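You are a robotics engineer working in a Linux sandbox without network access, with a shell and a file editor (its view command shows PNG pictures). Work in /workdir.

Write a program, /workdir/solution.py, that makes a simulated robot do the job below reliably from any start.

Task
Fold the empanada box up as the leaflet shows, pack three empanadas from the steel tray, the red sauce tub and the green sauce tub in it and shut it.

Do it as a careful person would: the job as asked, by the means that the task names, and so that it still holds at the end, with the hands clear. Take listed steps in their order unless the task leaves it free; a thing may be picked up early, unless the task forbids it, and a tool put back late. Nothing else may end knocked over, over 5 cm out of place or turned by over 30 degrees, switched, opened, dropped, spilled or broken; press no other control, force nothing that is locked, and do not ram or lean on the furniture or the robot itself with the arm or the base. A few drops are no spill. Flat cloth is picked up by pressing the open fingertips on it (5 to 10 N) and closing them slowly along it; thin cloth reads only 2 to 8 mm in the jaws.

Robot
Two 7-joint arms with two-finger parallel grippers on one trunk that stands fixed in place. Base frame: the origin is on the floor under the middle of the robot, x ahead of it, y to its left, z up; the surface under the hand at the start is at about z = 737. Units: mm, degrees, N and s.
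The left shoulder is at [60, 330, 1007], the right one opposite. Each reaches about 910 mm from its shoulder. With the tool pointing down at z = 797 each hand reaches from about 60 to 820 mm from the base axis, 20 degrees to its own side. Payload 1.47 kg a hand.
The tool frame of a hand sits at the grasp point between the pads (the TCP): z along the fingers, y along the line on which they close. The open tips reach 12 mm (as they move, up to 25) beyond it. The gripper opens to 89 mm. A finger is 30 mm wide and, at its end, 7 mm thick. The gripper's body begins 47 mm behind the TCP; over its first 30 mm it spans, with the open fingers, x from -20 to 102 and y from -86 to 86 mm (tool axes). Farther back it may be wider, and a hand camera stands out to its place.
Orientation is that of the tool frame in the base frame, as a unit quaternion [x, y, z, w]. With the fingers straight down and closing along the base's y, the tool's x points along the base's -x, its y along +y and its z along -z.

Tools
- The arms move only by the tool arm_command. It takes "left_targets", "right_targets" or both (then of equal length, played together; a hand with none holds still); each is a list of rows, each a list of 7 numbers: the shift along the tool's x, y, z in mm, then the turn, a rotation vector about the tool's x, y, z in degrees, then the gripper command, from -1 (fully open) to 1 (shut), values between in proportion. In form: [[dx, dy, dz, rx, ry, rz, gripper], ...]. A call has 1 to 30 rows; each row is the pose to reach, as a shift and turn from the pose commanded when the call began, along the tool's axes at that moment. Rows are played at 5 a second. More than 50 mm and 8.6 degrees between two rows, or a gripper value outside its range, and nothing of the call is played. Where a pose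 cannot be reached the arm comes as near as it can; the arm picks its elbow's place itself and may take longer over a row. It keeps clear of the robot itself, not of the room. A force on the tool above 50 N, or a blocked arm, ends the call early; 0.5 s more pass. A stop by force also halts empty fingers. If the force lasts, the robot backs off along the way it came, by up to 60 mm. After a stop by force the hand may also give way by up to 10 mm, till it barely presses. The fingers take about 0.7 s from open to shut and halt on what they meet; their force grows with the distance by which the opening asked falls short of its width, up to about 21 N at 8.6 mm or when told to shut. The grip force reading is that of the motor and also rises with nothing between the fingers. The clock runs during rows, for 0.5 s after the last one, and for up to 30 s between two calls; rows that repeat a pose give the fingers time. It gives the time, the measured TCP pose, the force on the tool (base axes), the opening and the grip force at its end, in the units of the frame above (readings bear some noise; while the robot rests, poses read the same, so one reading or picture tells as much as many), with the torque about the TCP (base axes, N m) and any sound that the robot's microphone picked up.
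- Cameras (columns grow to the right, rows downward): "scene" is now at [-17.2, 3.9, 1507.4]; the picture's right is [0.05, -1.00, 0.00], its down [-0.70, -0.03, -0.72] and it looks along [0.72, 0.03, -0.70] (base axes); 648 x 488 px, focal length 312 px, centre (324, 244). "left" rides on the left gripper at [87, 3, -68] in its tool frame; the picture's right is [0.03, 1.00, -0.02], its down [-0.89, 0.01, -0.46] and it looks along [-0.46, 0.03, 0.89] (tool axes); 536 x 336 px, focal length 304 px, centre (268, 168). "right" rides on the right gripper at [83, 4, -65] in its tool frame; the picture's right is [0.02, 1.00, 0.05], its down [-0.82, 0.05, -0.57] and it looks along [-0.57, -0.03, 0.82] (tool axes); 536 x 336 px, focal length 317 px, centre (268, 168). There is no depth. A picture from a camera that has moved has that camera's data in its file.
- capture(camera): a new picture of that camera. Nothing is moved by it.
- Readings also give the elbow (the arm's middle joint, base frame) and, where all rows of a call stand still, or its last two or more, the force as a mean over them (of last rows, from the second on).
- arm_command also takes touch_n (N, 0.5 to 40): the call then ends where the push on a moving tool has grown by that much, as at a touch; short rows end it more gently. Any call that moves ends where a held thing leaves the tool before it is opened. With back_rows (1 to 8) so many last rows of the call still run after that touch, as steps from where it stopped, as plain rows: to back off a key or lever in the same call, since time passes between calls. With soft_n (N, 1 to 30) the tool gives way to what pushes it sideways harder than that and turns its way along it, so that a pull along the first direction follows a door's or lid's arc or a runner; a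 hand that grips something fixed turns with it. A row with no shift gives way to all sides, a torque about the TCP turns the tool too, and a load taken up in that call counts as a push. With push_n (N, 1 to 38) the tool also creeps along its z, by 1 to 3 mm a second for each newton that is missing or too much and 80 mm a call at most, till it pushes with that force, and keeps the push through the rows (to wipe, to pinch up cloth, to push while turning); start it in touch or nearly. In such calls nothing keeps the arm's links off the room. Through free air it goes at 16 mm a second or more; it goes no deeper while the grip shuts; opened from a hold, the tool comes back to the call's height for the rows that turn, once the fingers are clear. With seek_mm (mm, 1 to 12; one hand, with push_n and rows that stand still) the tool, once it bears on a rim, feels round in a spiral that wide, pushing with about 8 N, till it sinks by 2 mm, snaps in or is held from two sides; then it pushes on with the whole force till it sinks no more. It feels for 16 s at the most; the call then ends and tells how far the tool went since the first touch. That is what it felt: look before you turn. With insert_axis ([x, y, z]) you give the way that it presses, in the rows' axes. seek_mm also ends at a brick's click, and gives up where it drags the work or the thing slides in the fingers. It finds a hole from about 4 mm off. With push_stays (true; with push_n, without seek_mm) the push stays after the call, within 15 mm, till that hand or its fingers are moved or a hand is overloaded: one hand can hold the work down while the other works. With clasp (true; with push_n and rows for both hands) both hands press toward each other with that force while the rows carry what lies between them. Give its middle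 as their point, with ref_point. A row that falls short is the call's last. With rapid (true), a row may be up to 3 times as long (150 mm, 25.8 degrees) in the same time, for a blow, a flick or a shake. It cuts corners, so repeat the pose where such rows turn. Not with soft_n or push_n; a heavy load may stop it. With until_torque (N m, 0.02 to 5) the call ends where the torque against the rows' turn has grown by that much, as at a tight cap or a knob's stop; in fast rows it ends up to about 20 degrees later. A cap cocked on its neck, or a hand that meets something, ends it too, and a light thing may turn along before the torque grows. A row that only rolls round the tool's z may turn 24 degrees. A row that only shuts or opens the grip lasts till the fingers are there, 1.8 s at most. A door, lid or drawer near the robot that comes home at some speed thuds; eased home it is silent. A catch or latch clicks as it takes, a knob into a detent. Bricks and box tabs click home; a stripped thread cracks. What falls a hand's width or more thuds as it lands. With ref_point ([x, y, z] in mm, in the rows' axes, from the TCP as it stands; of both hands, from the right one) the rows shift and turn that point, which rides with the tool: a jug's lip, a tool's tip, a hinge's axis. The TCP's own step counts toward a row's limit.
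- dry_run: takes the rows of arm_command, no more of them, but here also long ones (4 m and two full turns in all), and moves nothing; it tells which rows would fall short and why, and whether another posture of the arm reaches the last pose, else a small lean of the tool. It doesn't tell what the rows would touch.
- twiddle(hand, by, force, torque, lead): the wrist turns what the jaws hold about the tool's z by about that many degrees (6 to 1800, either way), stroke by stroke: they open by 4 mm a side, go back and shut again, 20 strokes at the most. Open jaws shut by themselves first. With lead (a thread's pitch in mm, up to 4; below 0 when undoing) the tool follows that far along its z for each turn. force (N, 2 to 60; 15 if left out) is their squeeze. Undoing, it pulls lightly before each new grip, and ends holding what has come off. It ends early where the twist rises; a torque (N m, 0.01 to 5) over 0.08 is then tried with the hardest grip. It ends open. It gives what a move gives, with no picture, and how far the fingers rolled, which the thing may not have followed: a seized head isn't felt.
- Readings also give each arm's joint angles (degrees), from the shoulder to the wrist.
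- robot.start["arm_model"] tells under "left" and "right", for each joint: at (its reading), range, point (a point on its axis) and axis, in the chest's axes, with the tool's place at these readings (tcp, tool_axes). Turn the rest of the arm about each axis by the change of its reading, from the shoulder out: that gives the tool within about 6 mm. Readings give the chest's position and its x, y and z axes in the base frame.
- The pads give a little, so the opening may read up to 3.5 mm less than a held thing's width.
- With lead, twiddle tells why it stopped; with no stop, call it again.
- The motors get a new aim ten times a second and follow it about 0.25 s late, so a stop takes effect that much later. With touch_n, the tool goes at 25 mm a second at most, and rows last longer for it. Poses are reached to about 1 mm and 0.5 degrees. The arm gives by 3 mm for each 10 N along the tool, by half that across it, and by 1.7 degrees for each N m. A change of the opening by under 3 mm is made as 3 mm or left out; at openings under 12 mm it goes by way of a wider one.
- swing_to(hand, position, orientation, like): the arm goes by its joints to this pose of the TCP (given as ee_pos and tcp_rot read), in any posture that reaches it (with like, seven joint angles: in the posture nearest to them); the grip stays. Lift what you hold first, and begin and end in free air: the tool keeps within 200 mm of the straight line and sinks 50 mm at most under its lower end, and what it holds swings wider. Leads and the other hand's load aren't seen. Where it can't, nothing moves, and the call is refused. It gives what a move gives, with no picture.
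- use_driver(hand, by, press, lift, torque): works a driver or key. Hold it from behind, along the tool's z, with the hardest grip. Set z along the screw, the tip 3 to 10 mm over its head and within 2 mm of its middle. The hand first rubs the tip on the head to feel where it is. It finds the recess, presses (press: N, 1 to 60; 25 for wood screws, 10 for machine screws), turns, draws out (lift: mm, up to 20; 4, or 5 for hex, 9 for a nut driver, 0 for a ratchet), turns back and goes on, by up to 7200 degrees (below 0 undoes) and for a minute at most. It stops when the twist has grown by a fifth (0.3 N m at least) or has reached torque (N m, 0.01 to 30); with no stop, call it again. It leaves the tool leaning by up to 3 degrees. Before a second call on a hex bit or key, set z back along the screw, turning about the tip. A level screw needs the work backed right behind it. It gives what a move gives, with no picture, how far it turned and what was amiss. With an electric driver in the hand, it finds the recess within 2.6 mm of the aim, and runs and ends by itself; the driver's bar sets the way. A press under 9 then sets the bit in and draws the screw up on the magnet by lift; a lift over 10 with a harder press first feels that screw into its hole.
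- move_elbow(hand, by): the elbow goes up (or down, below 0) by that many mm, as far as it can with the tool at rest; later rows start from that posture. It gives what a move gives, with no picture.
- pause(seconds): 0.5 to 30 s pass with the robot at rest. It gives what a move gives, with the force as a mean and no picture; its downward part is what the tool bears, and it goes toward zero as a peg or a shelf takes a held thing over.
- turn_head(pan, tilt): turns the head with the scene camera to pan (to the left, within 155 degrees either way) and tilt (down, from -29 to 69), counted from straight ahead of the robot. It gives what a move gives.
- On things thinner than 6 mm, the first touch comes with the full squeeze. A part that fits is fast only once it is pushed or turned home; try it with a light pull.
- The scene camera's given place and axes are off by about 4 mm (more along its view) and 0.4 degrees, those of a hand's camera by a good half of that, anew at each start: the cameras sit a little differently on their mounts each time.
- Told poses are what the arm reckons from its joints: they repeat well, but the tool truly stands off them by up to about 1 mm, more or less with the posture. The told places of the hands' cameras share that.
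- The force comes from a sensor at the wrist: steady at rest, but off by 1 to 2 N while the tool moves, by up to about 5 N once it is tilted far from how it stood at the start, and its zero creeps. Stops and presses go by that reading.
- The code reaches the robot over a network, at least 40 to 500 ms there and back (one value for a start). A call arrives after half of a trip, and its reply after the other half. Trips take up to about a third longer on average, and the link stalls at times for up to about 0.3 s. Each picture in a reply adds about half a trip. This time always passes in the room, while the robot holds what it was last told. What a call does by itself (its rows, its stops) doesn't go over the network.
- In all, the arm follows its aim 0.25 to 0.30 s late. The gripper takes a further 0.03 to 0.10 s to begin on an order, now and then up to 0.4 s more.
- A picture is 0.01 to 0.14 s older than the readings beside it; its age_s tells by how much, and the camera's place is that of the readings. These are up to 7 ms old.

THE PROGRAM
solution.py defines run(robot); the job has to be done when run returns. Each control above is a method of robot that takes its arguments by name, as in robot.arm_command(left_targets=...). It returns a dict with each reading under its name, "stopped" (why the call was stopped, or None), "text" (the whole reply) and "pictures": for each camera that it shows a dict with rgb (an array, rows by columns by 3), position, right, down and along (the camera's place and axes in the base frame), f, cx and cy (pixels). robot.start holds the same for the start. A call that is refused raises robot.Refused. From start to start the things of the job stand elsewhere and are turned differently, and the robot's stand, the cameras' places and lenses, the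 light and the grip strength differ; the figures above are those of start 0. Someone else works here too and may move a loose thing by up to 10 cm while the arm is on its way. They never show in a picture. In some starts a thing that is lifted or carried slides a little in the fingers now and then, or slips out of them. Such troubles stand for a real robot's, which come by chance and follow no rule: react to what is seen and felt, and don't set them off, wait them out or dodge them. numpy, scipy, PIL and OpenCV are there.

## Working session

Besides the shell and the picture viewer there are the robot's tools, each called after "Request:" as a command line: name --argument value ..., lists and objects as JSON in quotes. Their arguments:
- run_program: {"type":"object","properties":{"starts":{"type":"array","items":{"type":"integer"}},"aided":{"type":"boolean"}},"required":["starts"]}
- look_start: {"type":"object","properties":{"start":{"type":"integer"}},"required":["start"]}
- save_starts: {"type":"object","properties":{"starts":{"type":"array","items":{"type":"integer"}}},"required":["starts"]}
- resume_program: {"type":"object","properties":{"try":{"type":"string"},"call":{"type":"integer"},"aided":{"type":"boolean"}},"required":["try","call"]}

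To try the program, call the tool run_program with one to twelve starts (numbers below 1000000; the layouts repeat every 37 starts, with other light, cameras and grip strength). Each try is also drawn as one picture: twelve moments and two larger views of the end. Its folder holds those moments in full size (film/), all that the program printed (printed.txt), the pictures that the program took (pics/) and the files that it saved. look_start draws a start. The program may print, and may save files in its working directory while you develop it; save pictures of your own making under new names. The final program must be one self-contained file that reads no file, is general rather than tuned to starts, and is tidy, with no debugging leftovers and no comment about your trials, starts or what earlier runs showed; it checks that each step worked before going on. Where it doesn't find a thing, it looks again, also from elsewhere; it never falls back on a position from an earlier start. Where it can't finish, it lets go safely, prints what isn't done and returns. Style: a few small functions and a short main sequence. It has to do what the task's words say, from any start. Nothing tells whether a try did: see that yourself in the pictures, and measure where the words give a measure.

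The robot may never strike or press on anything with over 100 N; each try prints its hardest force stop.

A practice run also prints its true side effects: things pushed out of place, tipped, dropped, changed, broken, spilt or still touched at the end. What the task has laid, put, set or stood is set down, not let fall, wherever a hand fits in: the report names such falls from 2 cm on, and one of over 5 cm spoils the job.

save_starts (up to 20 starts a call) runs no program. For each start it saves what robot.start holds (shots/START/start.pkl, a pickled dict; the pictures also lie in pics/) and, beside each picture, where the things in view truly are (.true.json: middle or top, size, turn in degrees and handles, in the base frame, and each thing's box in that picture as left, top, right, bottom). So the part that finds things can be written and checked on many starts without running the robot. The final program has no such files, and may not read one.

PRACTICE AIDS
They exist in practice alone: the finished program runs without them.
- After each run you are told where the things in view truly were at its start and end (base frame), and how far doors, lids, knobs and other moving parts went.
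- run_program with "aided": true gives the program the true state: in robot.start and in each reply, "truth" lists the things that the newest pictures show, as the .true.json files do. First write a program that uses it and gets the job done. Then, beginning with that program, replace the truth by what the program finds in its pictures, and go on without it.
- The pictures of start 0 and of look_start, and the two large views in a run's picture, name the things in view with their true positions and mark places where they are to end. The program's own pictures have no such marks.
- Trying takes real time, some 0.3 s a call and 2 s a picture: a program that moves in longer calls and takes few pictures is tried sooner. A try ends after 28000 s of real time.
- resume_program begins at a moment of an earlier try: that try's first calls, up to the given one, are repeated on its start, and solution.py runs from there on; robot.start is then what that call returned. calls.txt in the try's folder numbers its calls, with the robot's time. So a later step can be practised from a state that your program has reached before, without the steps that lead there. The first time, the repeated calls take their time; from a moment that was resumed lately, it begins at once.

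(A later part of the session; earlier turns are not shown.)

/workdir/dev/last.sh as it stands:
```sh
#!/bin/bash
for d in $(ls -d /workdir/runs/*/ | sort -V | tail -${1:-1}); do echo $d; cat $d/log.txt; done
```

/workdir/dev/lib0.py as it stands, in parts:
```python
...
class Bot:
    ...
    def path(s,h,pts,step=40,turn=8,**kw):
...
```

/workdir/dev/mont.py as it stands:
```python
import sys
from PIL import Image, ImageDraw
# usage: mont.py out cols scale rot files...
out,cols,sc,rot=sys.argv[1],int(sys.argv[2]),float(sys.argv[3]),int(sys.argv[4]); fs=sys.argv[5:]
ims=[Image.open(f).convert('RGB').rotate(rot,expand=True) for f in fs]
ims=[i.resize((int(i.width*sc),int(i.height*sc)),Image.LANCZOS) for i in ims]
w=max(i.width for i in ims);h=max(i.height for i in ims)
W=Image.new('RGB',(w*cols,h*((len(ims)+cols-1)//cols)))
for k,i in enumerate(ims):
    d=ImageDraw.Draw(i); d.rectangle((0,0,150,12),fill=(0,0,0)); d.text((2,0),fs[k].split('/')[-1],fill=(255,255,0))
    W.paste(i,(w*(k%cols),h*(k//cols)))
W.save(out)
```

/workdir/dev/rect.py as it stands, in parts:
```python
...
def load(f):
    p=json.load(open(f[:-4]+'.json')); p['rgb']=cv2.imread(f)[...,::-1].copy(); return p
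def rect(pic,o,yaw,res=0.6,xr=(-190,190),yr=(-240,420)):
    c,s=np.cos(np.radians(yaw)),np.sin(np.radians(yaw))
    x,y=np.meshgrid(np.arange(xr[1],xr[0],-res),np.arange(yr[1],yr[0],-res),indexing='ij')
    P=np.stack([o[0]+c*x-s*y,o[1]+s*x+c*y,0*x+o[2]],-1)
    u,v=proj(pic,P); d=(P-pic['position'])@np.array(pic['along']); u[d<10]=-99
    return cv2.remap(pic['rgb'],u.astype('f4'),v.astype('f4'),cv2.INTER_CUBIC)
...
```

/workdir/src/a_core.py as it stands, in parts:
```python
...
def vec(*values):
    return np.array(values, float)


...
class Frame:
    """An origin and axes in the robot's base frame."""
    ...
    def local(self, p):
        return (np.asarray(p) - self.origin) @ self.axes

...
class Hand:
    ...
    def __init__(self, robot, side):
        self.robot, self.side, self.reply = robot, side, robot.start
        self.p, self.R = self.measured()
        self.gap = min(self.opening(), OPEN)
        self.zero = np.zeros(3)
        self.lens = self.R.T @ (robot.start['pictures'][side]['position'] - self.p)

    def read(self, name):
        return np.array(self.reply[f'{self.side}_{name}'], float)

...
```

Request:
run_program --starts '[1,2,4,5,6,8,10,11]' --aided true

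```text
start 1: the program ran to its end; ended at 93 s after 52 calls; force stops 0; side effects: none; picture: runs/043_start1/film.png
truly, at the start (base frame, mm): empanada box middle [519.0, 191.0, 740.0], turned -44.0 degrees; empanada middle [506.0, -228.0, 758.0], turned 58.0 degrees; empanada box inside top [520.0, 192.0, 741.0], turned -44.0 degrees; empanada middle [398.0, -142.0, 758.0], turned 60.0 degrees; empanada middle [438.0, -202.0, 758.0], turned 51.0 degrees; sauce tub middle [597.0, -226.0, 757.0], turned -89.0 degrees; sauce tub middle [534.0, -298.0, 757.0], turned 111.0 degrees; steel tray middle [475.0, -204.0, 745.0], turned 56.0 degrees; empanada box wall top middle [408.0, 77.0, 740.0], turned to -0.0 degrees (shut 90.0, open 0.0); empanada box front wall middle [429.0, 99.0, 740.0], turned to -0.0 degrees (shut 90.0, open 0.0); empanada box left front ear middle [335.0, 193.0, 740.0], turned to -0.0 degrees (shut 90.0, open 0.0); empanada box inner wall middle [386.0, 56.0, 740.0], turned to -0.0 degrees (shut 90.0, open 0.0); empanada box left side middle [424.0, 284.0, 740.0], turned to 0.0 degrees (shut 90.0, open 0.0); empanada box right front ear middle [525.0, 7.0, 740.0], turned to -0.0 degrees (shut 90.0, open 0.0); empanada box right side middle [614.0, 98.0, 740.0], turned to 0.0 degrees (shut 90.0, open 0.0); empanada box back wall middle [609.0, 283.0, 740.0], turned to -0.0 degrees (shut 90.0, open 0.0)
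truly, at the end (base frame, mm): empanada box middle [519.0, 191.0, 740.0], turned -44.0 degrees; empanada middle [506.0, -228.0, 758.0], turned 58.0 degrees; empanada box inside top [520.0, 192.0, 741.0], turned -44.0 degrees; empanada middle [398.0, -142.0, 758.0], turned 60.0 degrees; empanada middle [438.0, -202.0, 758.0], turned 51.0 degrees; sauce tub middle [597.0, -226.0, 757.0], turned -89.0 degrees; sauce tub middle [534.0, -298.0, 757.0], turned 111.0 degrees; steel tray middle [475.0, -204.0, 745.0], turned 56.0 degrees; empanada box right front ear middle [525.0, 7.0, 740.0], turned to 0.0 degrees (shut 90.0, open 0.0); empanada box inner wall middle [387.0, 55.0, 740.0], turned to -0.0 degrees (shut 90.0, open 0.0); empanada box wall top middle [408.0, 77.0, 740.0], turned to -0.0 degrees (shut 90.0, open 0.0); empanada box front wall middle [429.0, 99.0, 740.0], turned to 0.0 degrees (shut 90.0, open 0.0); empanada box right side middle [614.0, 98.0, 740.0], turned to 0.0 degrees (shut 90.0, open 0.0)
truly, parts that move: empanada box wall top turns from 90 (shut) to 0 (open) degrees: -0 at the start, -0 to -0 on the way, -0 at the end; empanada box front wall turns from 90 (shut) to 0 (open) degrees: -0 at the start, -0 to -0 on the way, 0 at the end; empanada box left front ear turns from 90 (shut) to 0 (open) degrees: -0 at the start, -0 to -0 on the way, 0 at the end; empanada box inner wall turns from 90 (shut) to 0 (open) degrees: -0 at the start, -0 to -0 on the way, -0 at the end; empanada box left side turns from 90 (shut) to 0 (open) degrees: 0 at the start, 0 to 0 on the way, 0 at the end; empanada box right front ear turns from 90 (shut) to 0 (open) degrees: -0 at the start, -0 to -0 on the way, 0 at the end; empanada box right side turns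 from 90 (shut) to 0 (open) degrees: 0 at the start, 0 to 0 on the way, 0 at the end; empanada box back wall turns from 90 (shut) to 0 (open) degrees: -0 at the start, -0 to -0 on the way, -0 at the end

start 2: the program ran to its end; ended at 100 s after 52 calls; force stops 0; side effects: none; picture: runs/043_start2/film.png
truly, at the start (base frame, mm): empanada box middle [558.0, 212.0, 731.0], turned 21.0 degrees; empanada middle [563.0, -126.0, 748.0], turned 109.0 degrees; empanada box inside top [558.0, 213.0, 732.0], turned 21.0 degrees; empanada middle [628.0, -108.0, 748.0], turned -67.0 degrees; empanada middle [507.0, -171.0, 748.0], turned 137.0 degrees; sauce tub middle [457.0, -228.0, 750.0], turned -146.0 degrees; sauce tub middle [433.0, -132.0, 750.0], turned 95.0 degrees; empanada box left side middle [441.0, 167.0, 731.0], turned to 0.0 degrees (shut 90.0, open 0.0); empanada box left front ear middle [485.0, 54.0, 731.0], turned to -0.0 degrees (shut 90.0, open 0.0); empanada box left back ear middle [397.0, 282.0, 731.0], turned to 0.0 degrees (shut 90.0, open 0.0); empanada box front wall middle [604.0, 95.0, 731.0], turned to -0.0 degrees (shut 90.0, open 0.0); empanada box wall top middle [615.0, 65.0, 731.0], turned to -0.0 degrees (shut 90.0, open 0.0); empanada box back wall middle [513.0, 329.0, 731.0], turned to -0.0 degrees (shut 90.0, open 0.0); empanada box inner wall middle [626.0, 36.0, 731.0], turned to -0.0 degrees (shut 90.0, open 0.0); steel tray middle [535.0, -134.0, 737.0], turned -67.0 degrees; empanada box right side middle [676.0, 257.0, 731.0], turned to 0.0 degrees (shut 90.0, open 0.0)
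truly, at the end (base frame, mm): empanada box middle [558.0, 212.0, 731.0], turned 21.0 degrees; empanada middle [563.0, -126.0, 748.0], turned 109.0 degrees; empanada box inside top [558.0, 213.0, 732.0], turned 21.0 degrees; empanada middle [628.0, -108.0, 748.0], turned -67.0 degrees; empanada middle [507.0, -171.0, 748.0], turned 137.0 degrees; sauce tub middle [457.0, -228.0, 750.0], turned -146.0 degrees; sauce tub middle [433.0, -132.0, 750.0], turned 95.0 degrees; steel tray middle [535.0, -134.0, 737.0], turned -67.0 degrees; empanada box left front ear middle [485.0, 54.0, 731.0], turned to 0.0 degrees (shut 90.0, open 0.0); empanada box inner wall middle [626.0, 36.0, 731.0], turned to -0.0 degrees (shut 90.0, open 0.0); empanada box wall top middle [615.0, 65.0, 731.0], turned to -0.0 degrees (shut 90.0, open 0.0); empanada box left side middle [441.0, 167.0, 731.0], turned to 0.0 degrees (shut 90.0, open 0.0); empanada box front wall middle [604.0, 94.0, 731.0], turned to 0.0 degrees (shut 90.0, open 0.0); empanada box lid flap middle [426.0, 553.0, 731.0], turned to 0.0 degrees (shut 90.0, open 0.0); empanada box left lid wing middle [359.0, 405.0, 731.0], turned to 0.0 degrees (shut 90.0, open 0.0); empanada box lid middle [469.0, 443.0, 731.0], turned to -0.0 degrees (shut 90.0, open 0.0)
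truly, parts that move: empanada box left side turns from 90 (shut) to 0 (open) degrees: 0 at the start, 0 to 0 on the way, 0 at the end; empanada box left front ear turns from 90 (shut) to 0 (open) degrees: -0 at the start, -0 to -0 on the way, 0 at the end; empanada box left back ear turns from 90 (shut) to 0 (open) degrees: 0 at the start, 0 to 0 on the way, 0 at the end; empanada box front wall turns from 90 (shut) to 0 (open) degrees: -0 at the start, -0 to -0 on the way, 0 at the end; empanada box wall top turns from 90 (shut) to 0 (open) degrees: -0 at the start, -0 to -0 on the way, -0 at the end; empanada box back wall turns from 90 (shut) to 0 (open) degrees: -0 at the start, -0 to -0 on the way, 0 at the end; empanada box inner wall turns from 90 (shut) to 0 (open) degrees: -0 at the start, -0 to -0 on the way, -0 at the end; empanada box right side turns from 90 (shut) to 0 (open) degrees: 0 at the start, 0 to 0 on the way, 0 at the end

start 4: the program ran to its end; ended at 112 s after 52 calls; force stops 0; side effects: none; picture: runs/043_start4/film.png
truly, at the start (base frame, mm): empanada box middle [496.0, 170.0, 746.0], turned -10.0 degrees; empanada middle [517.0, -135.0, 763.0], turned -102.0 degrees; empanada box inside top [496.0, 172.0, 747.0], turned -10.0 degrees; empanada middle [393.0, -104.0, 763.0], turned -98.0 degrees; empanada middle [455.0, -118.0, 763.0], turned 75.0 degrees; sauce tub middle [589.0, -95.0, 765.0], turned 5.0 degrees; sauce tub middle [559.0, -194.0, 765.0], turned -63.0 degrees; empanada box left side middle [373.0, 192.0, 746.0], turned to 0.0 degrees (shut 90.0, open 0.0); empanada box front wall middle [475.0, 45.0, 746.0], turned to -0.0 degrees (shut 90.0, open 0.0); empanada box left front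 ear middle [352.0, 66.0, 746.0], turned to -0.0 degrees (shut 90.0, open 0.0); empanada box wall top middle [470.0, 18.0, 746.0], turned to -0.0 degrees (shut 90.0, open 0.0); steel tray middle [483.0, -124.0, 750.0], turned 79.0 degrees; empanada box inner wall middle [465.0, -9.0, 746.0], turned to -0.0 degrees (shut 90.0, open 0.0); empanada box back wall middle [518.0, 296.0, 746.0], turned to -0.0 degrees (shut 90.0, open 0.0); empanada box left back ear middle [395.0, 316.0, 746.0], turned to 0.0 degrees (shut 90.0, open 0.0); empanada box right side middle [620.0, 149.0, 746.0], turned to 0.0 degrees (shut 90.0, open 0.0)
truly, at the end (base frame, mm): empanada box middle [496.0, 170.0, 746.0], turned -10.0 degrees; empanada middle [517.0, -135.0, 763.0], turned -102.0 degrees; empanada box inside top [497.0, 171.0, 747.0], turned -10.0 degrees; empanada middle [393.0, -104.0, 763.0], turned -98.0 degrees; empanada middle [455.0, -118.0, 763.0], turned 75.0 degrees; sauce tub middle [589.0, -95.0, 765.0], turned 5.0 degrees; sauce tub middle [559.0, -194.0, 765.0], turned -63.0 degrees; steel tray middle [483.0, -124.0, 750.0], turned 79.0 degrees; empanada box inner wall middle [466.0, -9.0, 746.0], turned to -0.0 degrees (shut 90.0, open 0.0); empanada box wall top middle [470.0, 18.0, 746.0], turned to -0.0 degrees (shut 90.0, open 0.0); empanada box right front ear middle [598.0, 24.0, 746.0], turned to 0.0 degrees (shut 90.0, open 0.0); empanada box front wall middle [475.0, 45.0, 746.0], turned to 0.0 degrees (shut 90.0, open 0.0); empanada box left front ear middle [352.0, 66.0, 746.0], turned to 0.0 degrees (shut 90.0, open 0.0); empanada box right side middle [620.0, 149.0, 746.0], turned to 0.0 degrees (shut 90.0, open 0.0); empanada box left lid wing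 middle [425.0, 441.0, 746.0], turned to 0.0 degrees (shut 90.0, open 0.0); empanada box lid flap middle [559.0, 535.0, 746.0], turned to 0.0 degrees (shut 90.0, open 0.0)
truly, parts that move: empanada box left side turns from 90 (shut) to 0 (open) degrees: 0 at the start, 0 to 0 on the way, 0 at the end; empanada box front wall turns from 90 (shut) to 0 (open) degrees: -0 at the start, -0 to -0 on the way, 0 at the end; empanada box left front ear turns from 90 (shut) to 0 (open) degrees: -0 at the start, -0 to -0 on the way, 0 at the end; empanada box wall top turns from 90 (shut) to 0 (open) degrees: -0 at the start, -0 to -0 on the way, -0 at the end; empanada box inner wall turns from 90 (shut) to 0 (open) degrees: -0 at the start, -0 to -0 on the way, -0 at the end; empanada box back wall turns from 90 (shut) to 0 (open) degrees: -0 at the start, -0 to -0 on the way, 0 at the end; empanada box left back ear turns from 90 (shut) to 0 (open) degrees: 0 at the start, 0 to 0 on the way, 0 at the end; empanada box right side turns from 90 (shut) to 0 (open) degrees: 0 at the start, 0 to 0 on the way, 0 at the end

start 5: the program ran to its end; ended at 65 s after 35 calls; force stops 0; side effects: none; picture: runs/043_start5/film.png
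truly, at the start (base frame, mm): empanada box middle [426.0, 419.0, 734.0], turned -11.0 degrees; empanada middle [517.0, -15.0, 753.0], turned -134.0 degrees; empanada box inside top [426.0, 420.0, 735.0], turned -11.0 degrees; empanada middle [467.0, 32.0, 753.0], turned -128.0 degrees; empanada middle [568.0, -61.0, 753.0], turned -127.0 degrees; sauce tub middle [419.0, 91.0, 753.0], turned 116.0 degrees; sauce tub middle [383.0, 29.0, 753.0], turned -111.0 degrees; steel tray middle [494.0, 5.0, 739.0], turned -130.0 degrees; empanada box front wall middle [403.0, 308.0, 734.0], turned to -0.0 degrees (shut 90.0, open 0.0); empanada box back wall middle [448.0, 529.0, 734.0], turned to -0.0 degrees (shut 90.0, open 0.0); empanada box left side middle [288.0, 447.0, 734.0], turned to 0.0 degrees (shut 90.0, open 0.0); empanada box wall top middle [398.0, 282.0, 734.0], turned to -0.0 degrees (shut 90.0, open 0.0); empanada box right side middle [563.0, 391.0, 734.0], turned to 0.0 degrees (shut 90.0, open 0.0); empanada box inner wall middle [393.0, 256.0, 734.0], turned to -0.0 degrees (shut 90.0, open 0.0); empanada box left front ear middle [265.0, 332.0, 734.0], turned to -0.0 degrees (shut 90.0, open 0.0); empanada box left back ear middle [311.0, 556.0, 734.0], turned to 0.0 degrees (shut 90.0, open 0.0)
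truly, at the end (base frame, mm): empanada box middle [426.0, 419.0, 734.0], turned -11.0 degrees; empanada middle [517.0, -15.0, 753.0], turned -134.0 degrees; empanada box inside top [426.0, 420.0, 735.0], turned -11.0 degrees; empanada middle [467.0, 32.0, 753.0], turned -128.0 degrees; empanada middle [568.0, -61.0, 753.0], turned -127.0 degrees; sauce tub middle [419.0, 91.0, 753.0], turned 116.0 degrees; sauce tub middle [383.0, 29.0, 753.0], turned -111.0 degrees; empanada box wall top middle [398.0, 282.0, 734.0], turned to -0.0 degrees (shut 90.0, open 0.0); empanada box inner wall middle [393.0, 256.0, 734.0], turned to -0.0 degrees (shut 90.0, open 0.0); empanada box front wall middle [404.0, 308.0, 734.0], turned to 0.0 degrees (shut 90.0, open 0.0); empanada box right front ear middle [540.0, 276.0, 734.0], turned to 0.0 degrees (shut 90.0, open 0.0); empanada box left front ear middle [266.0, 332.0, 734.0], turned to 0.0 degrees (shut 90.0, open 0.0); empanada box right side middle [563.0, 391.0, 734.0], turned to 0.0 degrees (shut 90.0, open 0.0); empanada box back wall middle [448.0, 529.0, 734.0], turned to -0.0 degrees (shut 90.0, open 0.0); empanada box left side middle [289.0, 447.0, 734.0], turned to 0.0 degrees (shut 90.0, open 0.0); empanada box lid middle [470.0, 636.0, 734.0], turned to 0.0 degrees (shut 90.0, open 0.0)
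truly, parts that move: empanada box front wall turns from 90 (shut) to 0 (open) degrees: -0 at the start, -0 to -0 on the way, 0 at the end; empanada box back wall turns from 90 (shut) to 0 (open) degrees: -0 at the start, -0 to -0 on the way, -0 at the end; empanada box left side turns from 90 (shut) to 0 (open) degrees: 0 at the start, 0 to 0 on the way, 0 at the end; empanada box wall top turns from 90 (shut) to 0 (open) degrees: -0 at the start, -0 to -0 on the way, -0 at the end; empanada box right side turns from 90 (shut) to 0 (open) degrees: 0 at the start, 0 to 0 on the way, 0 at the end; empanada box inner wall turns from 90 (shut) to 0 (open) degrees: -0 at the start, -0 to -0 on the way, -0 at the end; empanada box left front ear turns from 90 (shut) to 0 (open) degrees: -0 at the start, -0 to -0 on the way, 0 at the end; empanada box left back ear turns from 90 (shut) to 0 (open) degrees: 0 at the start, 0 to 0 on the way, 0 at the end

start 6: the program ran to its end; ended at 99 s after 53 calls; force stops 0; side effects: none; picture: runs/043_start6/film.png
truly, at the start (base frame, mm): empanada box middle [473.0, 263.0, 733.0], turned 13.0 degrees; empanada middle [487.0, -74.0, 751.0], turned 122.0 degrees; empanada box inside top [473.0, 264.0, 734.0], turned 13.0 degrees; empanada middle [357.0, -136.0, 751.0], turned 144.0 degrees; empanada middle [427.0, -103.0, 751.0], turned 119.0 degrees; sauce tub middle [519.0, 8.0, 751.0], turned 111.0 degrees; sauce tub middle [552.0, -45.0, 751.0], turned 115.0 degrees; empanada box front wall middle [500.0, 149.0, 733.0], turned to -0.0 degrees (shut 90.0, open 0.0); empanada box wall top middle [507.0, 119.0, 733.0], turned to -0.0 degrees (shut 90.0, open 0.0); empanada box inner wall middle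 [514.0, 91.0, 733.0], turned to -0.0 degrees (shut 90.0, open 0.0); empanada box left side middle [337.0, 231.0, 733.0], turned to 0.0 degrees (shut 90.0, open 0.0); empanada box left front ear middle [364.0, 116.0, 733.0], turned to -0.0 degrees (shut 90.0, open 0.0); empanada box right side middle [610.0, 295.0, 733.0], turned to 0.0 degrees (shut 90.0, open 0.0); empanada box back wall middle [446.0, 377.0, 733.0], turned to -0.0 degrees (shut 90.0, open 0.0); empanada box right front ear middle [637.0, 180.0, 733.0], turned to -0.0 degrees (shut 90.0, open 0.0); empanada box left back ear middle [310.0, 344.0, 733.0], turned to 0.0 degrees (shut 90.0, open 0.0)
truly, at the end (base frame, mm): empanada box middle [473.0, 262.0, 733.0], turned 13.0 degrees; empanada middle [487.0, -74.0, 751.0], turned 122.0 degrees; empanada box inside top [473.0, 264.0, 734.0], turned 13.0 degrees; empanada middle [357.0, -136.0, 751.0], turned 144.0 degrees; empanada middle [427.0, -103.0, 751.0], turned 119.0 degrees; sauce tub middle [519.0, 8.0, 751.0], turned 111.0 degrees; sauce tub middle [552.0, -45.0, 751.0], turned 115.0 degrees; steel tray middle [452.0, -87.0, 738.0], turned 123.0 degrees; empanada box inner wall middle [514.0, 91.0, 733.0], turned to -0.0 degrees (shut 90.0, open 0.0); empanada box wall top middle [507.0, 119.0, 733.0], turned to -0.0 degrees (shut 90.0, open 0.0); empanada box front wall middle [500.0, 148.0, 733.0], turned to 0.0 degrees (shut 90.0, open 0.0); empanada box left front ear middle [364.0, 115.0, 733.0], turned to 0.0 degrees (shut 90.0, open 0.0); empanada box right front ear middle [637.0, 180.0, 733.0], turned to 0.0 degrees (shut 90.0, open 0.0); empanada box left side middle [337.0, 230.0, 733.0], turned to 0.0 degrees (shut 90.0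, open 0.0); empanada box lid flap middle [395.0, 594.0, 733.0], turned to 0.0 degrees (shut 90.0, open 0.0); empanada box left lid wing middle [292.0, 461.0, 733.0], turned to 0.0 degrees (shut 90.0, open 0.0)
truly, parts that move: empanada box front wall turns from 90 (shut) to 0 (open) degrees: -0 at the start, -0 to -0 on the way, 0 at the end; empanada box wall top turns from 90 (shut) to 0 (open) degrees: -0 at the start, -0 to -0 on the way, -0 at the end; empanada box inner wall turns from 90 (shut) to 0 (open) degrees: -0 at the start, -0 to -0 on the way, -0 at the end; empanada box left side turns from 90 (shut) to 0 (open) degrees: 0 at the start, 0 to 0 on the way, 0 at the end; empanada box left front ear turns from 90 (shut) to 0 (open) degrees: -0 at the start, -0 to -0 on the way, 0 at the end; empanada box right side turns from 90 (shut) to 0 (open) degrees: 0 at the start, 0 to 0 on the way, 0 at the end; empanada box back wall turns from 90 (shut) to 0 (open) degrees: -0 at the start, -0 to -0 on the way, -0 at the end; empanada box right front ear turns from 90 (shut) to 0 (open) degrees: -0 at the start, -0 to -0 on the way, 0 at the end

start 8: the program ran to its end; ended at 86 s after 53 calls; force stops 0; side effects: none; picture: runs/043_start8/film.png
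truly, at the start (base frame, mm): empanada box middle [432.0, 319.0, 734.0], turned 19.0 degrees; empanada middle [499.0, -57.0, 751.0], turned -72.0 degrees; empanada box inside top [432.0, 320.0, 735.0], turned 19.0 degrees; empanada middle [440.0, -97.0, 751.0], turned 110.0 degrees; empanada middle [361.0, -97.0, 751.0], turned 124.0 degrees; sauce tub middle [572.0, -132.0, 752.0], turned -146.0 degrees; sauce tub middle [565.0, -18.0, 752.0], turned -107.0 degrees; steel tray middle [469.0, -91.0, 739.0], turned 101.0 degrees; empanada box front wall middle [473.0, 198.0, 734.0], turned to -0.0 degrees (shut 90.0, open 0.0); empanada box right side middle [554.0, 360.0, 734.0], turned to 0.0 degrees (shut 90.0, open 0.0); empanada box wall top middle [483.0, 168.0, 734.0], turned to -0.0 degrees (shut 90.0, open 0.0); empanada box left side middle [310.0, 278.0, 734.0], turned to 0.0 degrees (shut 90.0, open 0.0); empanada box back wall middle [391.0, 441.0, 734.0], turned to -0.0 degrees (shut 90.0, open 0.0); empanada box right front ear middle [594.0, 243.0, 734.0], turned to -0.0 degrees (shut 90.0, open 0.0); empanada box inner wall middle [493.0, 138.0, 734.0], turned to -0.0 degrees (shut 90.0, open 0.0); empanada box left front ear middle [350.0, 160.0, 734.0], turned to -0.0 degrees (shut 90.0, open 0.0)
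truly, at the end (base frame, mm): empanada box middle [429.0, 319.0, 734.0], turned 19.0 degrees; empanada middle [499.0, -57.0, 751.0], turned -72.0 degrees; empanada box inside top [429.0, 320.0, 735.0], turned 19.0 degrees; empanada middle [440.0, -97.0, 751.0], turned 110.0 degrees; empanada middle [361.0, -97.0, 751.0], turned 124.0 degrees; sauce tub middle [572.0, -132.0, 752.0], turned -146.0 degrees; sauce tub middle [565.0, -18.0, 752.0], turned -107.0 degrees; steel tray middle [469.0, -91.0, 739.0], turned 101.0 degrees; empanada box inner wall middle [490.0, 138.0, 734.0], turned to -0.0 degrees (shut 90.0, open 0.0); empanada box wall top middle [481.0, 168.0, 734.0], turned to 0.0 degrees (shut 90.0, open 0.0); empanada box front wall middle [470.0, 198.0, 734.0], turned to 0.0 degrees (shut 90.0, open 0.0); empanada box left front ear middle [347.0, 160.0, 734.0], turned to 0.0 degrees (shut 90.0, open 0.0); empanada box right front ear middle [591.0, 242.0, 734.0], turned to 0.0 degrees (shut 90.0, open 0.0); empanada box lid middle [349.0, 559.0, 734.0], turned to 0.0 degrees (shut 90.0, open 0.0); empanada box left lid wing middle [234.0, 524.0, 734.0], turned to 0.0 degrees (shut 90.0, open 0.0); empanada box right lid wing middle [461.0, 601.0, 734.0], turned to 0.0 degrees (shut 90.0, open 0.0)
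truly, parts that move: empanada box front wall turns from 90 (shut) to 0 (open) degrees: -0 at the start, -0 to -0 on the way, 0 at the end; empanada box right side turns from 90 (shut) to 0 (open) degrees: 0 at the start, 0 to 0 on the way, 0 at the end; empanada box wall top turns from 90 (shut) to 0 (open) degrees: -0 at the start, -0 to -0 on the way, 0 at the end; empanada box left side turns from 90 (shut) to 0 (open) degrees: 0 at the start, 0 to 0 on the way, 0 at the end; empanada box back wall turns from 90 (shut) to 0 (open) degrees: -0 at the start, -0 to -0 on the way, -0 at the end; empanada box right front ear turns from 90 (shut) to 0 (open) degrees: -0 at the start, -0 to -0 on the way, 0 at the end; empanada box inner wall turns from 90 (shut) to 0 (open) degrees: -0 at the start, -0 to -0 on the way, -0 at the end; empanada box left front ear turns from 90 (shut) to 0 (open) degrees: -0 at the start, -0 to -0 on the way, 0 at the end

start 10: the program ran to its end; ended at 91 s after 53 calls; force stops 0; side effects: none; picture: runs/043_start10/film.png
truly, at the start (base frame, mm): empanada box middle [554.0, 119.0, 736.0], turned 35.0 degrees; empanada middle [544.0, -217.0, 755.0], turned 22.0 degrees; empanada box inside top [554.0, 120.0, 737.0], turned 35.0 degrees; empanada middle [570.0, -280.0, 754.0], turned 11.0 degrees; empanada middle [520.0, -154.0, 755.0], turned 3.0 degrees; sauce tub middle [601.0, -355.0, 755.0], turned 22.0 degrees; sauce tub middle [513.0, -369.0, 755.0], turned -97.0 degrees; empanada box left side middle [435.0, 36.0, 736.0], turned to 0.1 degrees (shut 90.0, open 0.0); steel tray middle [557.0, -247.0, 742.0], turned 8.0 degrees; empanada box left front ear middle [505.0, -64.0, 736.0],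 turned to -0.0 degrees (shut 90.0, open 0.0); empanada box left back ear middle [367.0, 134.0, 736.0], turned to 0.0 degrees (shut 90.0, open 0.0); empanada box front wall middle [624.0, 19.0, 736.0], turned to -0.0 degrees (shut 90.0, open 0.0); empanada box back wall middle [485.0, 219.0, 736.0], turned to 0.0 degrees (shut 90.0, open 0.0); empanada box wall top middle [642.0, -6.0, 736.0], turned to -0.0 degrees (shut 90.0, open 0.0); empanada box inner wall middle [659.0, -32.0, 736.0], turned to 0.0 degrees (shut 90.0, open 0.0); empanada box left lid wing middle [303.0, 240.0, 735.0], turned to -0.0 degrees (shut 90.0, open 0.0)
truly, at the end (base frame, mm): empanada box middle [554.0, 119.0, 736.0], turned 35.0 degrees; empanada middle [544.0, -217.0, 755.0], turned 22.0 degrees; empanada box inside top [554.0, 120.0, 737.0], turned 35.0 degrees; empanada middle [570.0, -280.0, 754.0], turned 11.0 degrees; empanada middle [520.0, -154.0, 755.0], turned 3.0 degrees; sauce tub middle [601.0, -355.0, 755.0], turned 22.0 degrees; sauce tub middle [513.0, -369.0, 755.0], turned -97.0 degrees; steel tray middle [557.0, -247.0, 742.0], turned 8.0 degrees; empanada box left front ear middle [505.0, -64.0, 736.0], turned to 0.0 degrees (shut 90.0, open 0.0); empanada box inner wall middle [659.0, -32.0, 736.0], turned to -0.0 degrees (shut 90.0, open 0.0); empanada box left side middle [435.0, 36.0, 736.0], turned to 0.1 degrees (shut 90.0, open 0.0); empanada box lid flap middle [353.0, 409.0, 735.0], turned to 0.0 degrees (shut 90.0, open 0.0); empanada box wall top middle [642.0, -6.0, 736.0], turned to -0.0 degrees (shut 90.0, open 0.0); empanada box front wall middle [624.0, 19.0, 736.0], turned to 0.0 degrees (shut 90.0, open 0.0)
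truly, parts that move: empanada box left side turns from 90 (shut) to 0 (open) degrees: 0.1 at the start, 0.1 to 0.1 on the way, 0.1 at the end; empanada box left front ear turns from 90 (shut) to 0 (open) degrees: -0 at the start, -0 to -0 on the way, 0 at the end; empanada box left back ear turns from 90 (shut) to 0 (open) degrees: 0 at the start, 0 to 0 on the way, 0 at the end; empanada box front wall turns from 90 (shut) to 0 (open) degrees: -0 at the start, -0 to -0 on the way, 0 at the end; empanada box back wall turns from 90 (shut) to 0 (open) degrees: 0 at the start, 0 to 0 on the way, -0 at the end; empanada box wall top turns from 90 (shut) to 0 (open) degrees: -0 at the start, -0 to -0 on the way, -0 at the end; empanada box inner wall turns from 90 (shut) to 0 (open) degrees: 0 at the start, 0 to 0 on the way, -0 at the end; empanada box left lid wing turns from 90 (shut) to 0 (open) degrees: -0 at the start, -0 to -0 on the way, -0 at the end

start 11: the program ran to its end; ended at 99 s after 53 calls; force stops 0; side effects: none; picture: runs/043_start11/film.png
truly, at the start (base frame, mm): empanada box middle [549.0, 159.0, 739.0], turned -10.0 degrees; empanada middle [404.0, -149.0, 755.0], turned -109.0 degrees; empanada box inside top [549.0, 160.0, 740.0], turned -10.0 degrees; empanada middle [478.0, -117.0, 755.0], turned -91.0 degrees; empanada middle [325.0, -151.0, 755.0], turned 94.0 degrees; sauce tub middle [542.0, -190.0, 757.0], turned 36.0 degrees; sauce tub middle [556.0, -89.0, 757.0], turned -178.0 degrees; steel tray middle [431.0, -140.0, 743.0], turned 88.0 degrees; empanada box left side middle [412.0, 184.0, 739.0], turned to 0.0 degrees (shut 90.0, open 0.0); empanada box left front ear middle [392.0, 69.0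, 739.0], turned to -0.0 degrees (shut 90.0, open 0.0); empanada box front wall middle [529.0, 47.0, 739.0], turned to -0.0 degrees (shut 90.0, open 0.0); empanada box wall top middle [524.0, 19.0, 739.0], turned to -0.0 degrees (shut 90.0, open 0.0); empanada box left back ear middle [433.0, 296.0, 739.0], turned to 0.0 degrees (shut 90.0, open 0.0); empanada box inner wall middle [519.0, -9.0, 739.0], turned to -0.0 degrees (shut 90.0, open 0.0); empanada box back wall middle [570.0, 272.0, 739.0], turned to -0.0 degrees (shut 90.0, open 0.0); empanada box right side middle [686.0, 134.0, 739.0], turned to 0.0 degrees (shut 90.0, open 0.0)
truly, at the end (base frame, mm): empanada box middle [549.0, 159.0, 739.0], turned -10.0 degrees; empanada middle [404.0, -149.0, 755.0], turned -109.0 degrees; empanada box inside top [550.0, 160.0, 740.0], turned -10.0 degrees; empanada middle [478.0, -117.0, 755.0], turned -91.0 degrees; empanada middle [325.0, -151.0, 755.0], turned 94.0 degrees; sauce tub middle [542.0, -190.0, 757.0], turned 36.0 degrees; sauce tub middle [556.0, -89.0, 757.0], turned -178.0 degrees; steel tray middle [431.0, -140.0, 743.0], turned 88.0 degrees; empanada box inner wall middle [519.0, -9.0, 739.0], turned to -0.0 degrees (shut 90.0, open 0.0); empanada box wall top middle [524.0, 19.0, 739.0], turned to -0.0 degrees (shut 90.0, open 0.0); empanada box front wall middle [529.0, 47.0, 739.0], turned to 0.0 degrees (shut 90.0, open 0.0); empanada box right front ear middle [665.0, 20.0, 739.0], turned to 0.0 degrees (shut 90.0, open 0.0); empanada box left front ear middle [392.0, 69.0, 739.0], turned to 0.0 degrees (shut 90.0, open 0.0); empanada box right side middle [686.0, 134.0, 739.0], turned to 0.0 degrees (shut 90.0, open 0.0); empanada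 box left side middle [413.0, 184.0, 739.0], turned to 0.0 degrees (shut 90.0, open 0.0); empanada box back wall middle [570.0, 272.0, 739.0], turned to -0.0 degrees (shut 90.0, open 0.0)
truly, parts that move: empanada box left side turns from 90 (shut) to 0 (open) degrees: 0 at the start, 0 to 0 on the way, 0 at the end; empanada box left front ear turns from 90 (shut) to 0 (open) degrees: -0 at the start, -0 to -0 on the way, 0 at the end; empanada box front wall turns from 90 (shut) to 0 (open) degrees: -0 at the start, -0 to -0 on the way, 0 at the end; empanada box wall top turns from 90 (shut) to 0 (open) degrees: -0 at the start, -0 to -0 on the way, -0 at the end; empanada box left back ear turns from 90 (shut) to 0 (open) degrees: 0 at the start, 0 to 0 on the way, 0 at the end; empanada box inner wall turns from 90 (shut) to 0 (open) degrees: -0 at the start, -0 to -0 on the way, -0 at the end; empanada box back wall turns from 90 (shut) to 0 (open) degrees: -0 at the start, -0 to -0 on the way, -0 at the end; empanada box right side turns from 90 (shut) to 0 (open) degrees: 0 at the start, 0 to 0 on the way, 0 at the end
```

```bash
cd /workdir && dev/last.sh 8 | cut -c1-200
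```

```text
/workdir/runs/043_start1/
J [-152.   39.  131.  110.  -28.   96.  -17.] [ -59.  438. 1257.] [-154.   37.  131.  110.  -27.   96.  -19.] [ -56. -432. 1262.]
26 #10 look  box(519,191,740)y-44 t0
touch [-40.9  20.2   2.2] [-0.3  0.5  0.6]
/workdir/runs/043_start2/
J [-154.   38.  132.  111.  -27.   96.  -18.] [ -58.  431. 1261.] [-153.   38.  132.  110.  -28.   96.  -18.] [ -58. -435. 1259.]
27 #10 look  box(558,212,731)y21 t0
touch [-39.7  20.    3.3] [0.  0.3 0.3]
/workdir/runs/043_start4/
J [-154.   38.  132.  111.  -27.   96.  -18.] [ -58.  433. 1260.] [-153.   38.  131.  110.  -28.   96.  -18.] [ -57. -435. 1260.]
28 #10 look  box(496,170,746)y-10 t0
touch [-40.   20.4   2. ] [-0.8  0.1  0.5]
/workdir/runs/043_start5/
it found no way there; nothing moved
J [ 102.   23. -155.  112.   10.   89.  -55.] [  68.  257. 1295.] [-24. -21. -16. 112.  -6.  88. -40.] [   0. -319. 1298.]
22 #9 look  box(426,419,734)y-11 t0
touch [-39.4  19.4   2. ] [-0.3 -0.4  0.7]
Traceback (most recent call last):
  File "solution.py", line 524, in run
    try: main(robot,left,right,box)
         ~~~~^^^^^^^^^^^^^^^^^^^^^^
  File "solution.py", line 543, in main
    h.park()
    ~~~~~~^^
  File "solution.py", line 224, in park
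    self.travel((p, upright(X), OPEN), p[2])
    ~~~~~~~~~~~^^^^^^^^^^^^^^^^^^^^^^^^^^^^^
  File "solution.py", line 196, in travel
    raise Failed(f'the {self.side} hand could not get to its place: {why}')
<run_path>.Failed: the right hand could not get to its place: fell short

/workdir/runs/043_start6/
J [-154.   38.  132.  111.  -27.   96.  -18.] [ -58.  431. 1261.] [-153.   37.  132.  110.  -27.   96.  -18.] [ -57. -432. 1261.]
27 #10 look  box(473,263,733)y13 t0
touch [-40.3  20.1   1.8] [1.2 1.4 0.9]
81 #38 look  box(473,262,733)y13 t0
/workdir/runs/043_start8/
it found no way there; nothing moved
J [-152.   38.  132.  111.  -28.   96.  -18.] [ -58.  436. 1259.] [-25. -21. -16. 112.  -6.  88. -40.] [   1. -319. 1299.]
21 #9 look  box(432,319,734)y19 t0
touch [-38.9  19.5   1.4] [-0.1 -0.3  2.5]
71 #37 look  box(429,319,734)y19 t0
/workdir/runs/043_start10/
it found no way there; nothing moved
J [-24. -21. -17. 112.  -6.  88. -40.] [   1.  320. 1298.] [-154.   37.  132.  110.  -27.   96.  -18.] [ -55. -430. 1262.]
23 #9 look  box(554,119,736)y35 t0
touch [-39.9  19.6   1.8] [ 0.2 -0.4  0.7]
/workdir/runs/043_start11/
J [-154.   38.  132.  111.  -27.   96.  -18.] [ -59.  433. 1260.] [-153.   37.  132.  110.  -27.   96.  -18.] [ -57. -433. 1261.]
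27 #10 look  box(549,159,739)y-10 t0
touch [-39.9  20.1   1.8] [0.3 0.4 0.8]
```

```bash
cd /workdir && python3 - <<'E'
import pickle,numpy as np
np.set_printoptions(precision=0,suppress=True,linewidth=200)
for s in (0,3,5,7,8,9,10):
    st=pickle.load(open(f'shots/{s}/start.pkl','rb'))
    print(s,*[np.array(st[h+k]) for h in('left','right') for k in('_ee_pos','_joint angles')])
m=st['arm_model']
for h in m: print(h,[j['range'] for j in m[h]['joints']] if 'joints' in m[h] else m[h])
E
python3 dev/mont.py pics/a.png 4 0.7 0 $(for s in 1 2 4 5 6 8 10 11; do ls runs/043_start$s/pics/*scene.png | sed -n 2p; done)
```

```text
0 [ 461.  180. 1011.] [  77.  -16.  -51.  120.  -13.   71. -149.] [ 447. -296.  996.] [  84.  -45.  -61.  126.  -39.   82. -141.]
3 [ 410.  213. 1046.] [  71.  -30.  -41.  124.  -20.   80. -143.] [ 430. -172. 1075.] [  66.  -19.  -35.  115.  -11.   81. -147.]
5 [ 406.  419. 1075.] [-56. -29.  32. 122.  15.  84. 151.] [ 461.  -40. 1020.] [  24.    3.   12.  104.   -1.   72. -144.]
7 [ 447.  123. 1011.] [  44.   -8.  -15.  118.   -2.   70. -150.] [ 483. -250.  991.] [  94.  -33.  -70.  120.  -31.   75. -144.]
8 [ 444.  296. 1032.] [  86.  -47.  -58.  122.  -39.   88. -140.] [ 485. -118. 1015.] [  21.   -0.    6.  110.    0.   71. -154.]
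9 [ 454.   90. 1027.] [  31.   -3.    0.  111.    0.   73. -149.] [ 442. -300. 1050.] [  70.  -34.  -50.  121.  -26.   83. -152.]
10 [461.  46. 981.] [  24.    4.   11.  110.   -1.   66. -144.] [ 474. -287.  984.] [  88.  -37.  -67.  123.  -35.   76. -145.]
left {'at': [24.52, 3.65, 11.11, 110.32, -0.78, 66.09, -144.11], 'range': [[-175.0, 175.0], [-116.0, 118.0], [-175.0, 175.0], [-3.0, 181.0], [-175.0, 175.0], [-95.0, 178.0], [-175.0, 175.0]], 'point': [[60.0, 330.0, 0.0], [60.0, 330.0, 0.0], [77.0, 322.3, 292.4], [119.6, 291.7, 289.1], [399.2, 90.4, 221.2], [399.2, 90.4, 221.2], [460.7, 45.8, 124.2]], 'axis': [[0.0, 0.0, -1.0], [0.415, 0.9098, 0.0], [-0.058, 0.0264, -0.998], [0.5822, 0.8129, -0.0123], [-0.7404, 0.5364, 0.4052], [0.5867, 0.8098, 0.0001], [-0.0003, 0.0, 1.0]], 'slides': [False, False, False, False, False, False, False], 'tcp': [460.8, 45.8, -25.6], 'tool_axes': [[-1.0, 0.0007, -0.0003], [0.0007, 1.0, 0.0], [0.0003, 0.0, -1.0]]}
right {'at': [87.67, -37.44, -67.36, 123.42, -35.31, 76.01, -144.89], 'range': [[-175.0, 175.0], [-116.0, 118.0], [-175.0, 175.0], [-3.0, 181.0], [-175.0, 175.0], [-95.0, 178.0], [-175.0, 175.0]], 'point': [[60.0, -330.0, 0.0], [60.0, -330.0, 0.0], [52.8, -508.0, 232.6], [101.8, -493.9, 244.9], [412.0, -330.6, 223.4], [412.0, -330.6, 223.4], [474.1, -286.9, 126.4]], 'axis': [[0.0, 0.0, 1.0], [-0.9992, 0.0406, 0.0], [-0.0247, -0.6075, 0.794], [-0.3549, 0.7478, 0.5611], [0.7937, 0.5582, -0.2419], [-0.5752, 0.818, 0.0003], [-0.0002, 0.0002, -1.0]], 'slides': [False, False, False, False, False, False, False], 'tcp': [474.1, -286.8, -23.4], 'tool_axes': [[-1.0, -0.0001, 0.0002], [-0.0001, 1.0, 0.0002], [-0.0002, 0.0002, -1.0]]}
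```

View /workdir/pics/a.png

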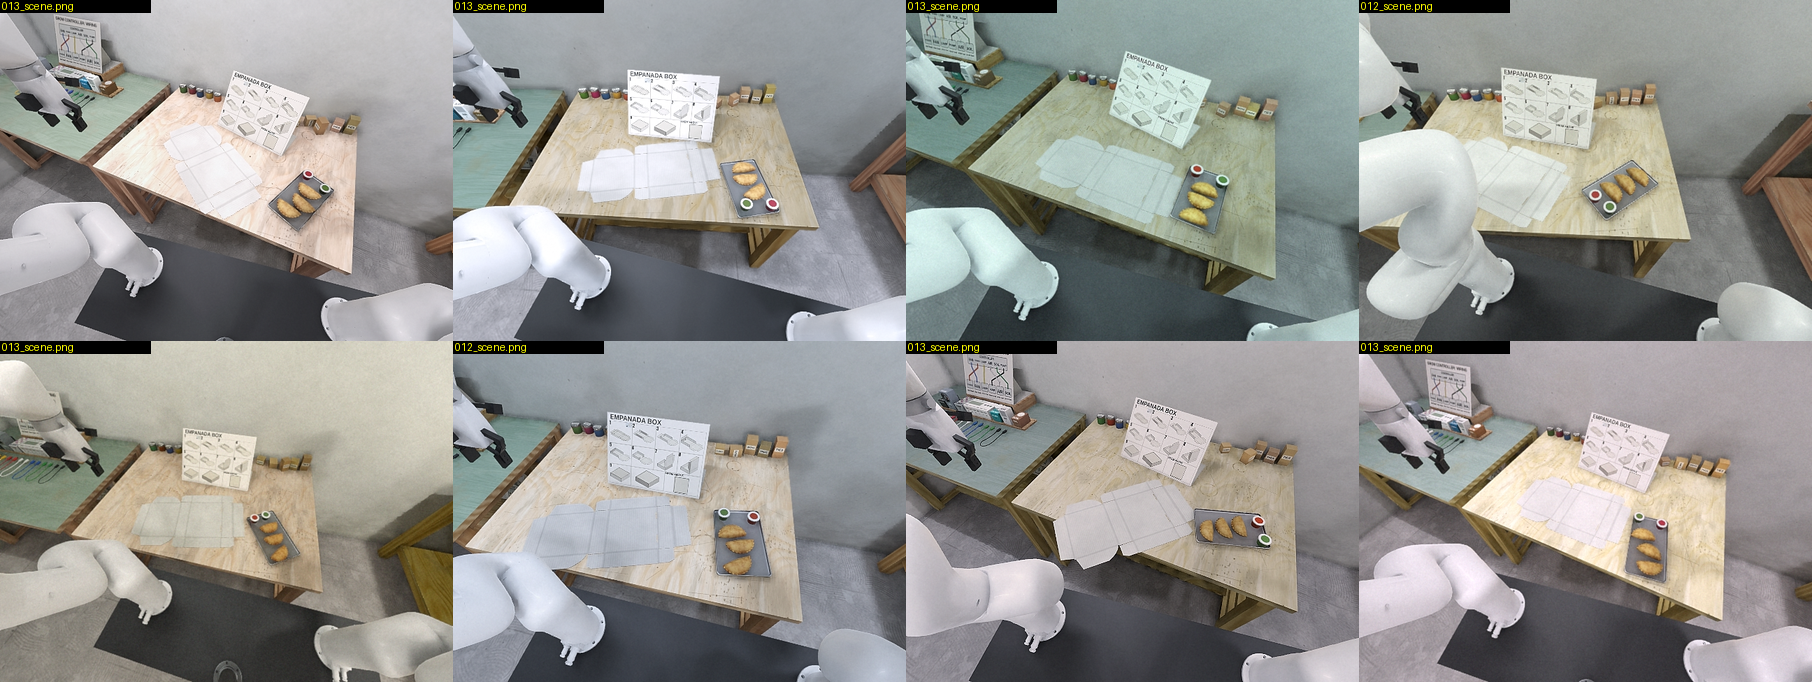

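```bash
cd /workdir && cat > dev/off.py <<'E'
# offline helpers
import glob,pickle,sys,time
for f in sorted(glob.glob('/workdir/src/[a-y]_*.py')): exec(compile(open(f).read(),f,'exec'))
np.set_printoptions(precision=1,suppress=True,linewidth=220)
def caps(run):
    o=[]
    with open(f'/workdir/runs/{run}/caps.pkl','rb') as f:
        while True:
            try: o.append(pickle.load(f))
            except EOFError: return o
def tru(r): return {t['name'].replace('empanada box','').strip() or 'box':t for t in r.get('truth') or []}
def montage(ims,cols,out='/workdir/pics/a.png',scale=1):
    h=max(i.shape[0] for i in ims); w=max(i.shape[1] for i in ims)
    ims=[np.pad(i if i.ndim==3 else np.dstack([i]*3),((0,h-i.shape[0]),(0,w-i.shape[1]),(0,0))) for i in ims]
    while len(ims)%cols: ims.append(ims[0]*0)
    m=np.vstack([np.hstack(ims[i:i+cols]) for i in range(0,len(ims),cols)])[...,::-1].astype('u1')
    cv2.imwrite(out,cv2.resize(m,None,fx=scale,fy=scale,interpolation=cv2.INTER_AREA))
E
python3 - <<'E'
exec(open('dev/off.py').read())
for s in (1,2,4,5,6,8,10,11):
    T={}
    for n,tag,r in caps(f'043_start{s}')[:4]: T.update(tru(r))
    b=T['box']; c=vec(*b['centre'])
    print(s,b['size'],' '.join('%s%s@%.0f'%(''.join(w[0] for w in k.split()),[int(v) for v in T[k]['size'][:2]],np.linalg.norm(T[k]['centre']-c)) for k in ('left side','left front ear','left back ear','front wall','wall top','inner wall','back wall','lid','left lid wing','lid flap') if k in T).replace(', ','x'))
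print({k:(v if k!='rgb' else v.shape) for k,v in r['pictures']['left'].items()}); print([k for k in r])
sys.path.insert(0,'dev'); from rect import rect
ims=[]
for s in (4,10):
    C=caps(f'043_start{s}'); b=tru(C[0][2])['box']
    for k in (1,4):
        p=list(C[k][2]['pictures'].values())[0]; ims.append(rect(p,vec(*b['centre'])+Z,b['yaw'],0.8,(-190,190),(-250,430)))
montage(ims,2)
E
```

```text
Traceback (most recent call last):
  File "<stdin>", line 6, in <module>
  File "<stdin>", line 6, in <genexpr>
KeyError: 'size'
```

View /workdir/pics/a.png

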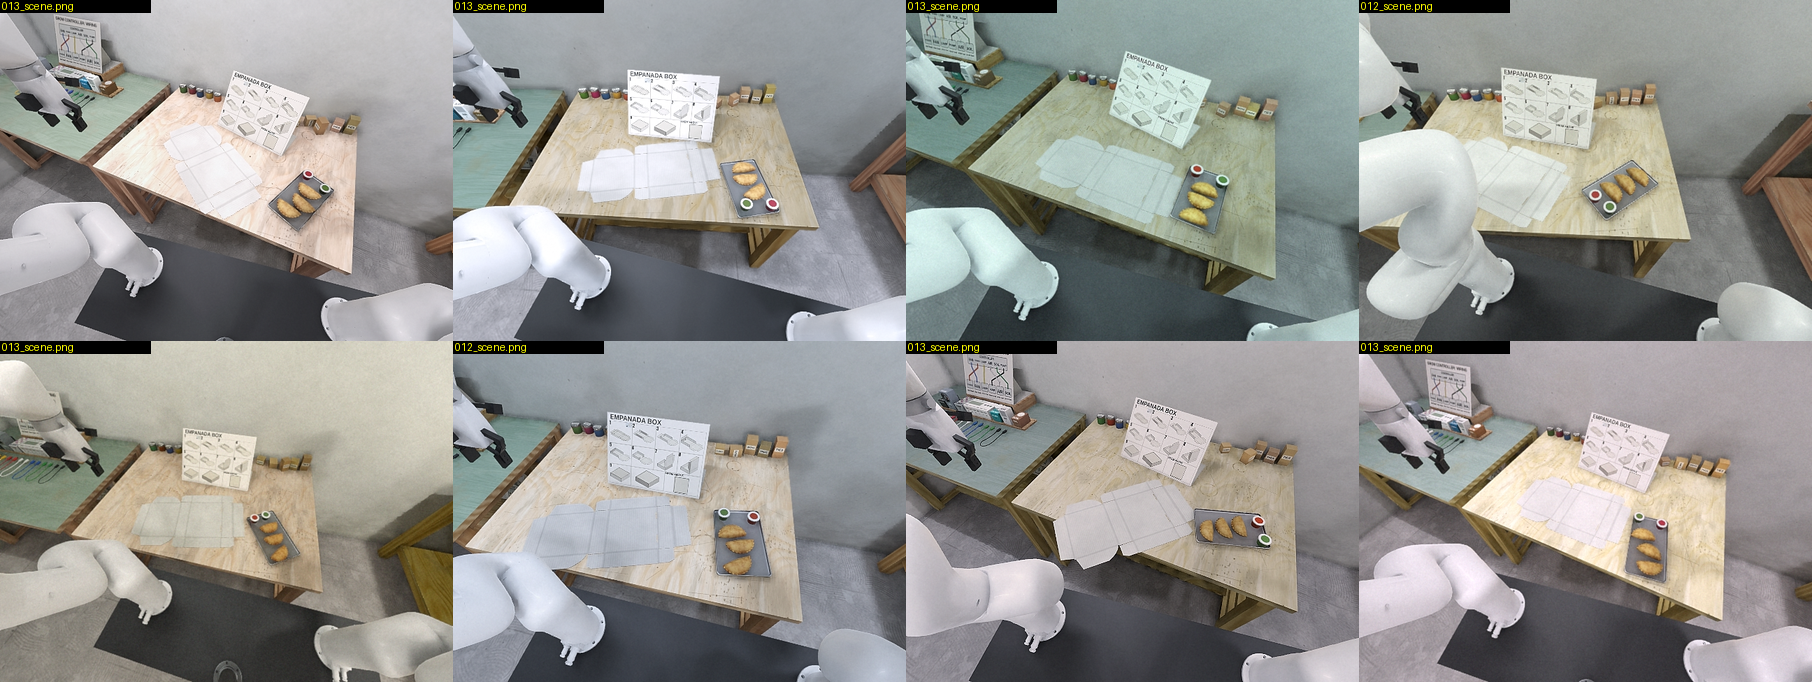

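```bash
cd /workdir && rm pics/a.png; python3 - <<'E'
exec(open('dev/off.py').read())
for s in (1,2,4,5,6,8,10,11):
    T={}
    for n,tag,r in caps(f'043_start{s}')[:4]: T.update(tru(r))
    b=T['box']; f=Frame(b['centre'],b['yaw']); h=vec(*b['size'][:2])/2
    print(s,b['size'],' '.join('%s(%.0f,%.0f)'%(''.join(w[0] for w in k.split()),*(abs(f.local(T[k]['centre'])[:2])-h)) for k in ('left side','left front ear','left back ear','front wall','wall top','inner wall','back wall','lid','left lid wing','lid flap') if k in T))
sys.path.insert(0,'dev'); from rect import rect
ims=[]
for s in (4,10):
    C=caps(f'043_start{s}'); b=tru(C[0][2])['box']
    for k in (1,4):
        p=list(C[k][2]['pictures'].values())[0]; ims.append(rect(p,vec(*b['centre'])+Z,b['yaw'],1,(-190,190),(-250,430)))
montage(ims,2)
E
```

```text
1 [209.0, 200.0, 2.0] ls(28,-99) lfe(29,26) lbe(28,28) fw(-104,29) wt(-104,59) iw(-103,90) bw(-104,29) l(-102,154) llw(18,159)
2 [192.0, 192.0, 2.0] ls(29,-96) lfe(29,25) lbe(29,27) fw(-95,30) wt(-95,62) iw(-96,93) bw(-96,29) l(-96,152) llw(21,155) lf(-95,270)
4 [200.0, 203.0, 2.0] ls(25,-101) lfe(24,26) lbe(25,25) fw(-99,25) wt(-99,53) iw(-99,80) bw(-100,26) l(-99,149) llw(17,153) lf(-99,269)
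5 [231.0, 176.0, 2.0] ls(25,-87) lfe(26,28) lbe(24,25) fw(-114,25) wt(-114,52) iw(-114,78) bw(-115,24) l(-114,133) llw(14,138) lf(-113,239)
6 [225.0, 179.0, 2.0] ls(27,-89) lfe(27,29) lbe(28,26) fw(-112,28) wt(-112,58) iw(-111,87) bw(-112,28) l(-111,141) llw(19,144) lf(-111,251)
8 [199.0, 197.0, 2.0] ls(29,-98) lfe(30,25) lbe(28,28) fw(-99,29) wt(-99,61) iw(-98,92) bw(-99,30) l(-98,155) llw(19,159) lf(-98,275)
10 [233.0, 185.0, 2.0] ls(29,-92) lfe(29,29) lbe(28,27) fw(-116,30) wt(-116,60) iw(-116,91) bw(-116,29) l(-115,146) llw(20,151) lf(-115,260)
11 [225.0, 176.0, 2.0] ls(27,-87) lfe(26,28) lbe(26,27) fw(-112,26) wt(-112,54) iw(-112,83) bw(-111,27) l(-112,138) llw(16,141) lf(-111,244)
```

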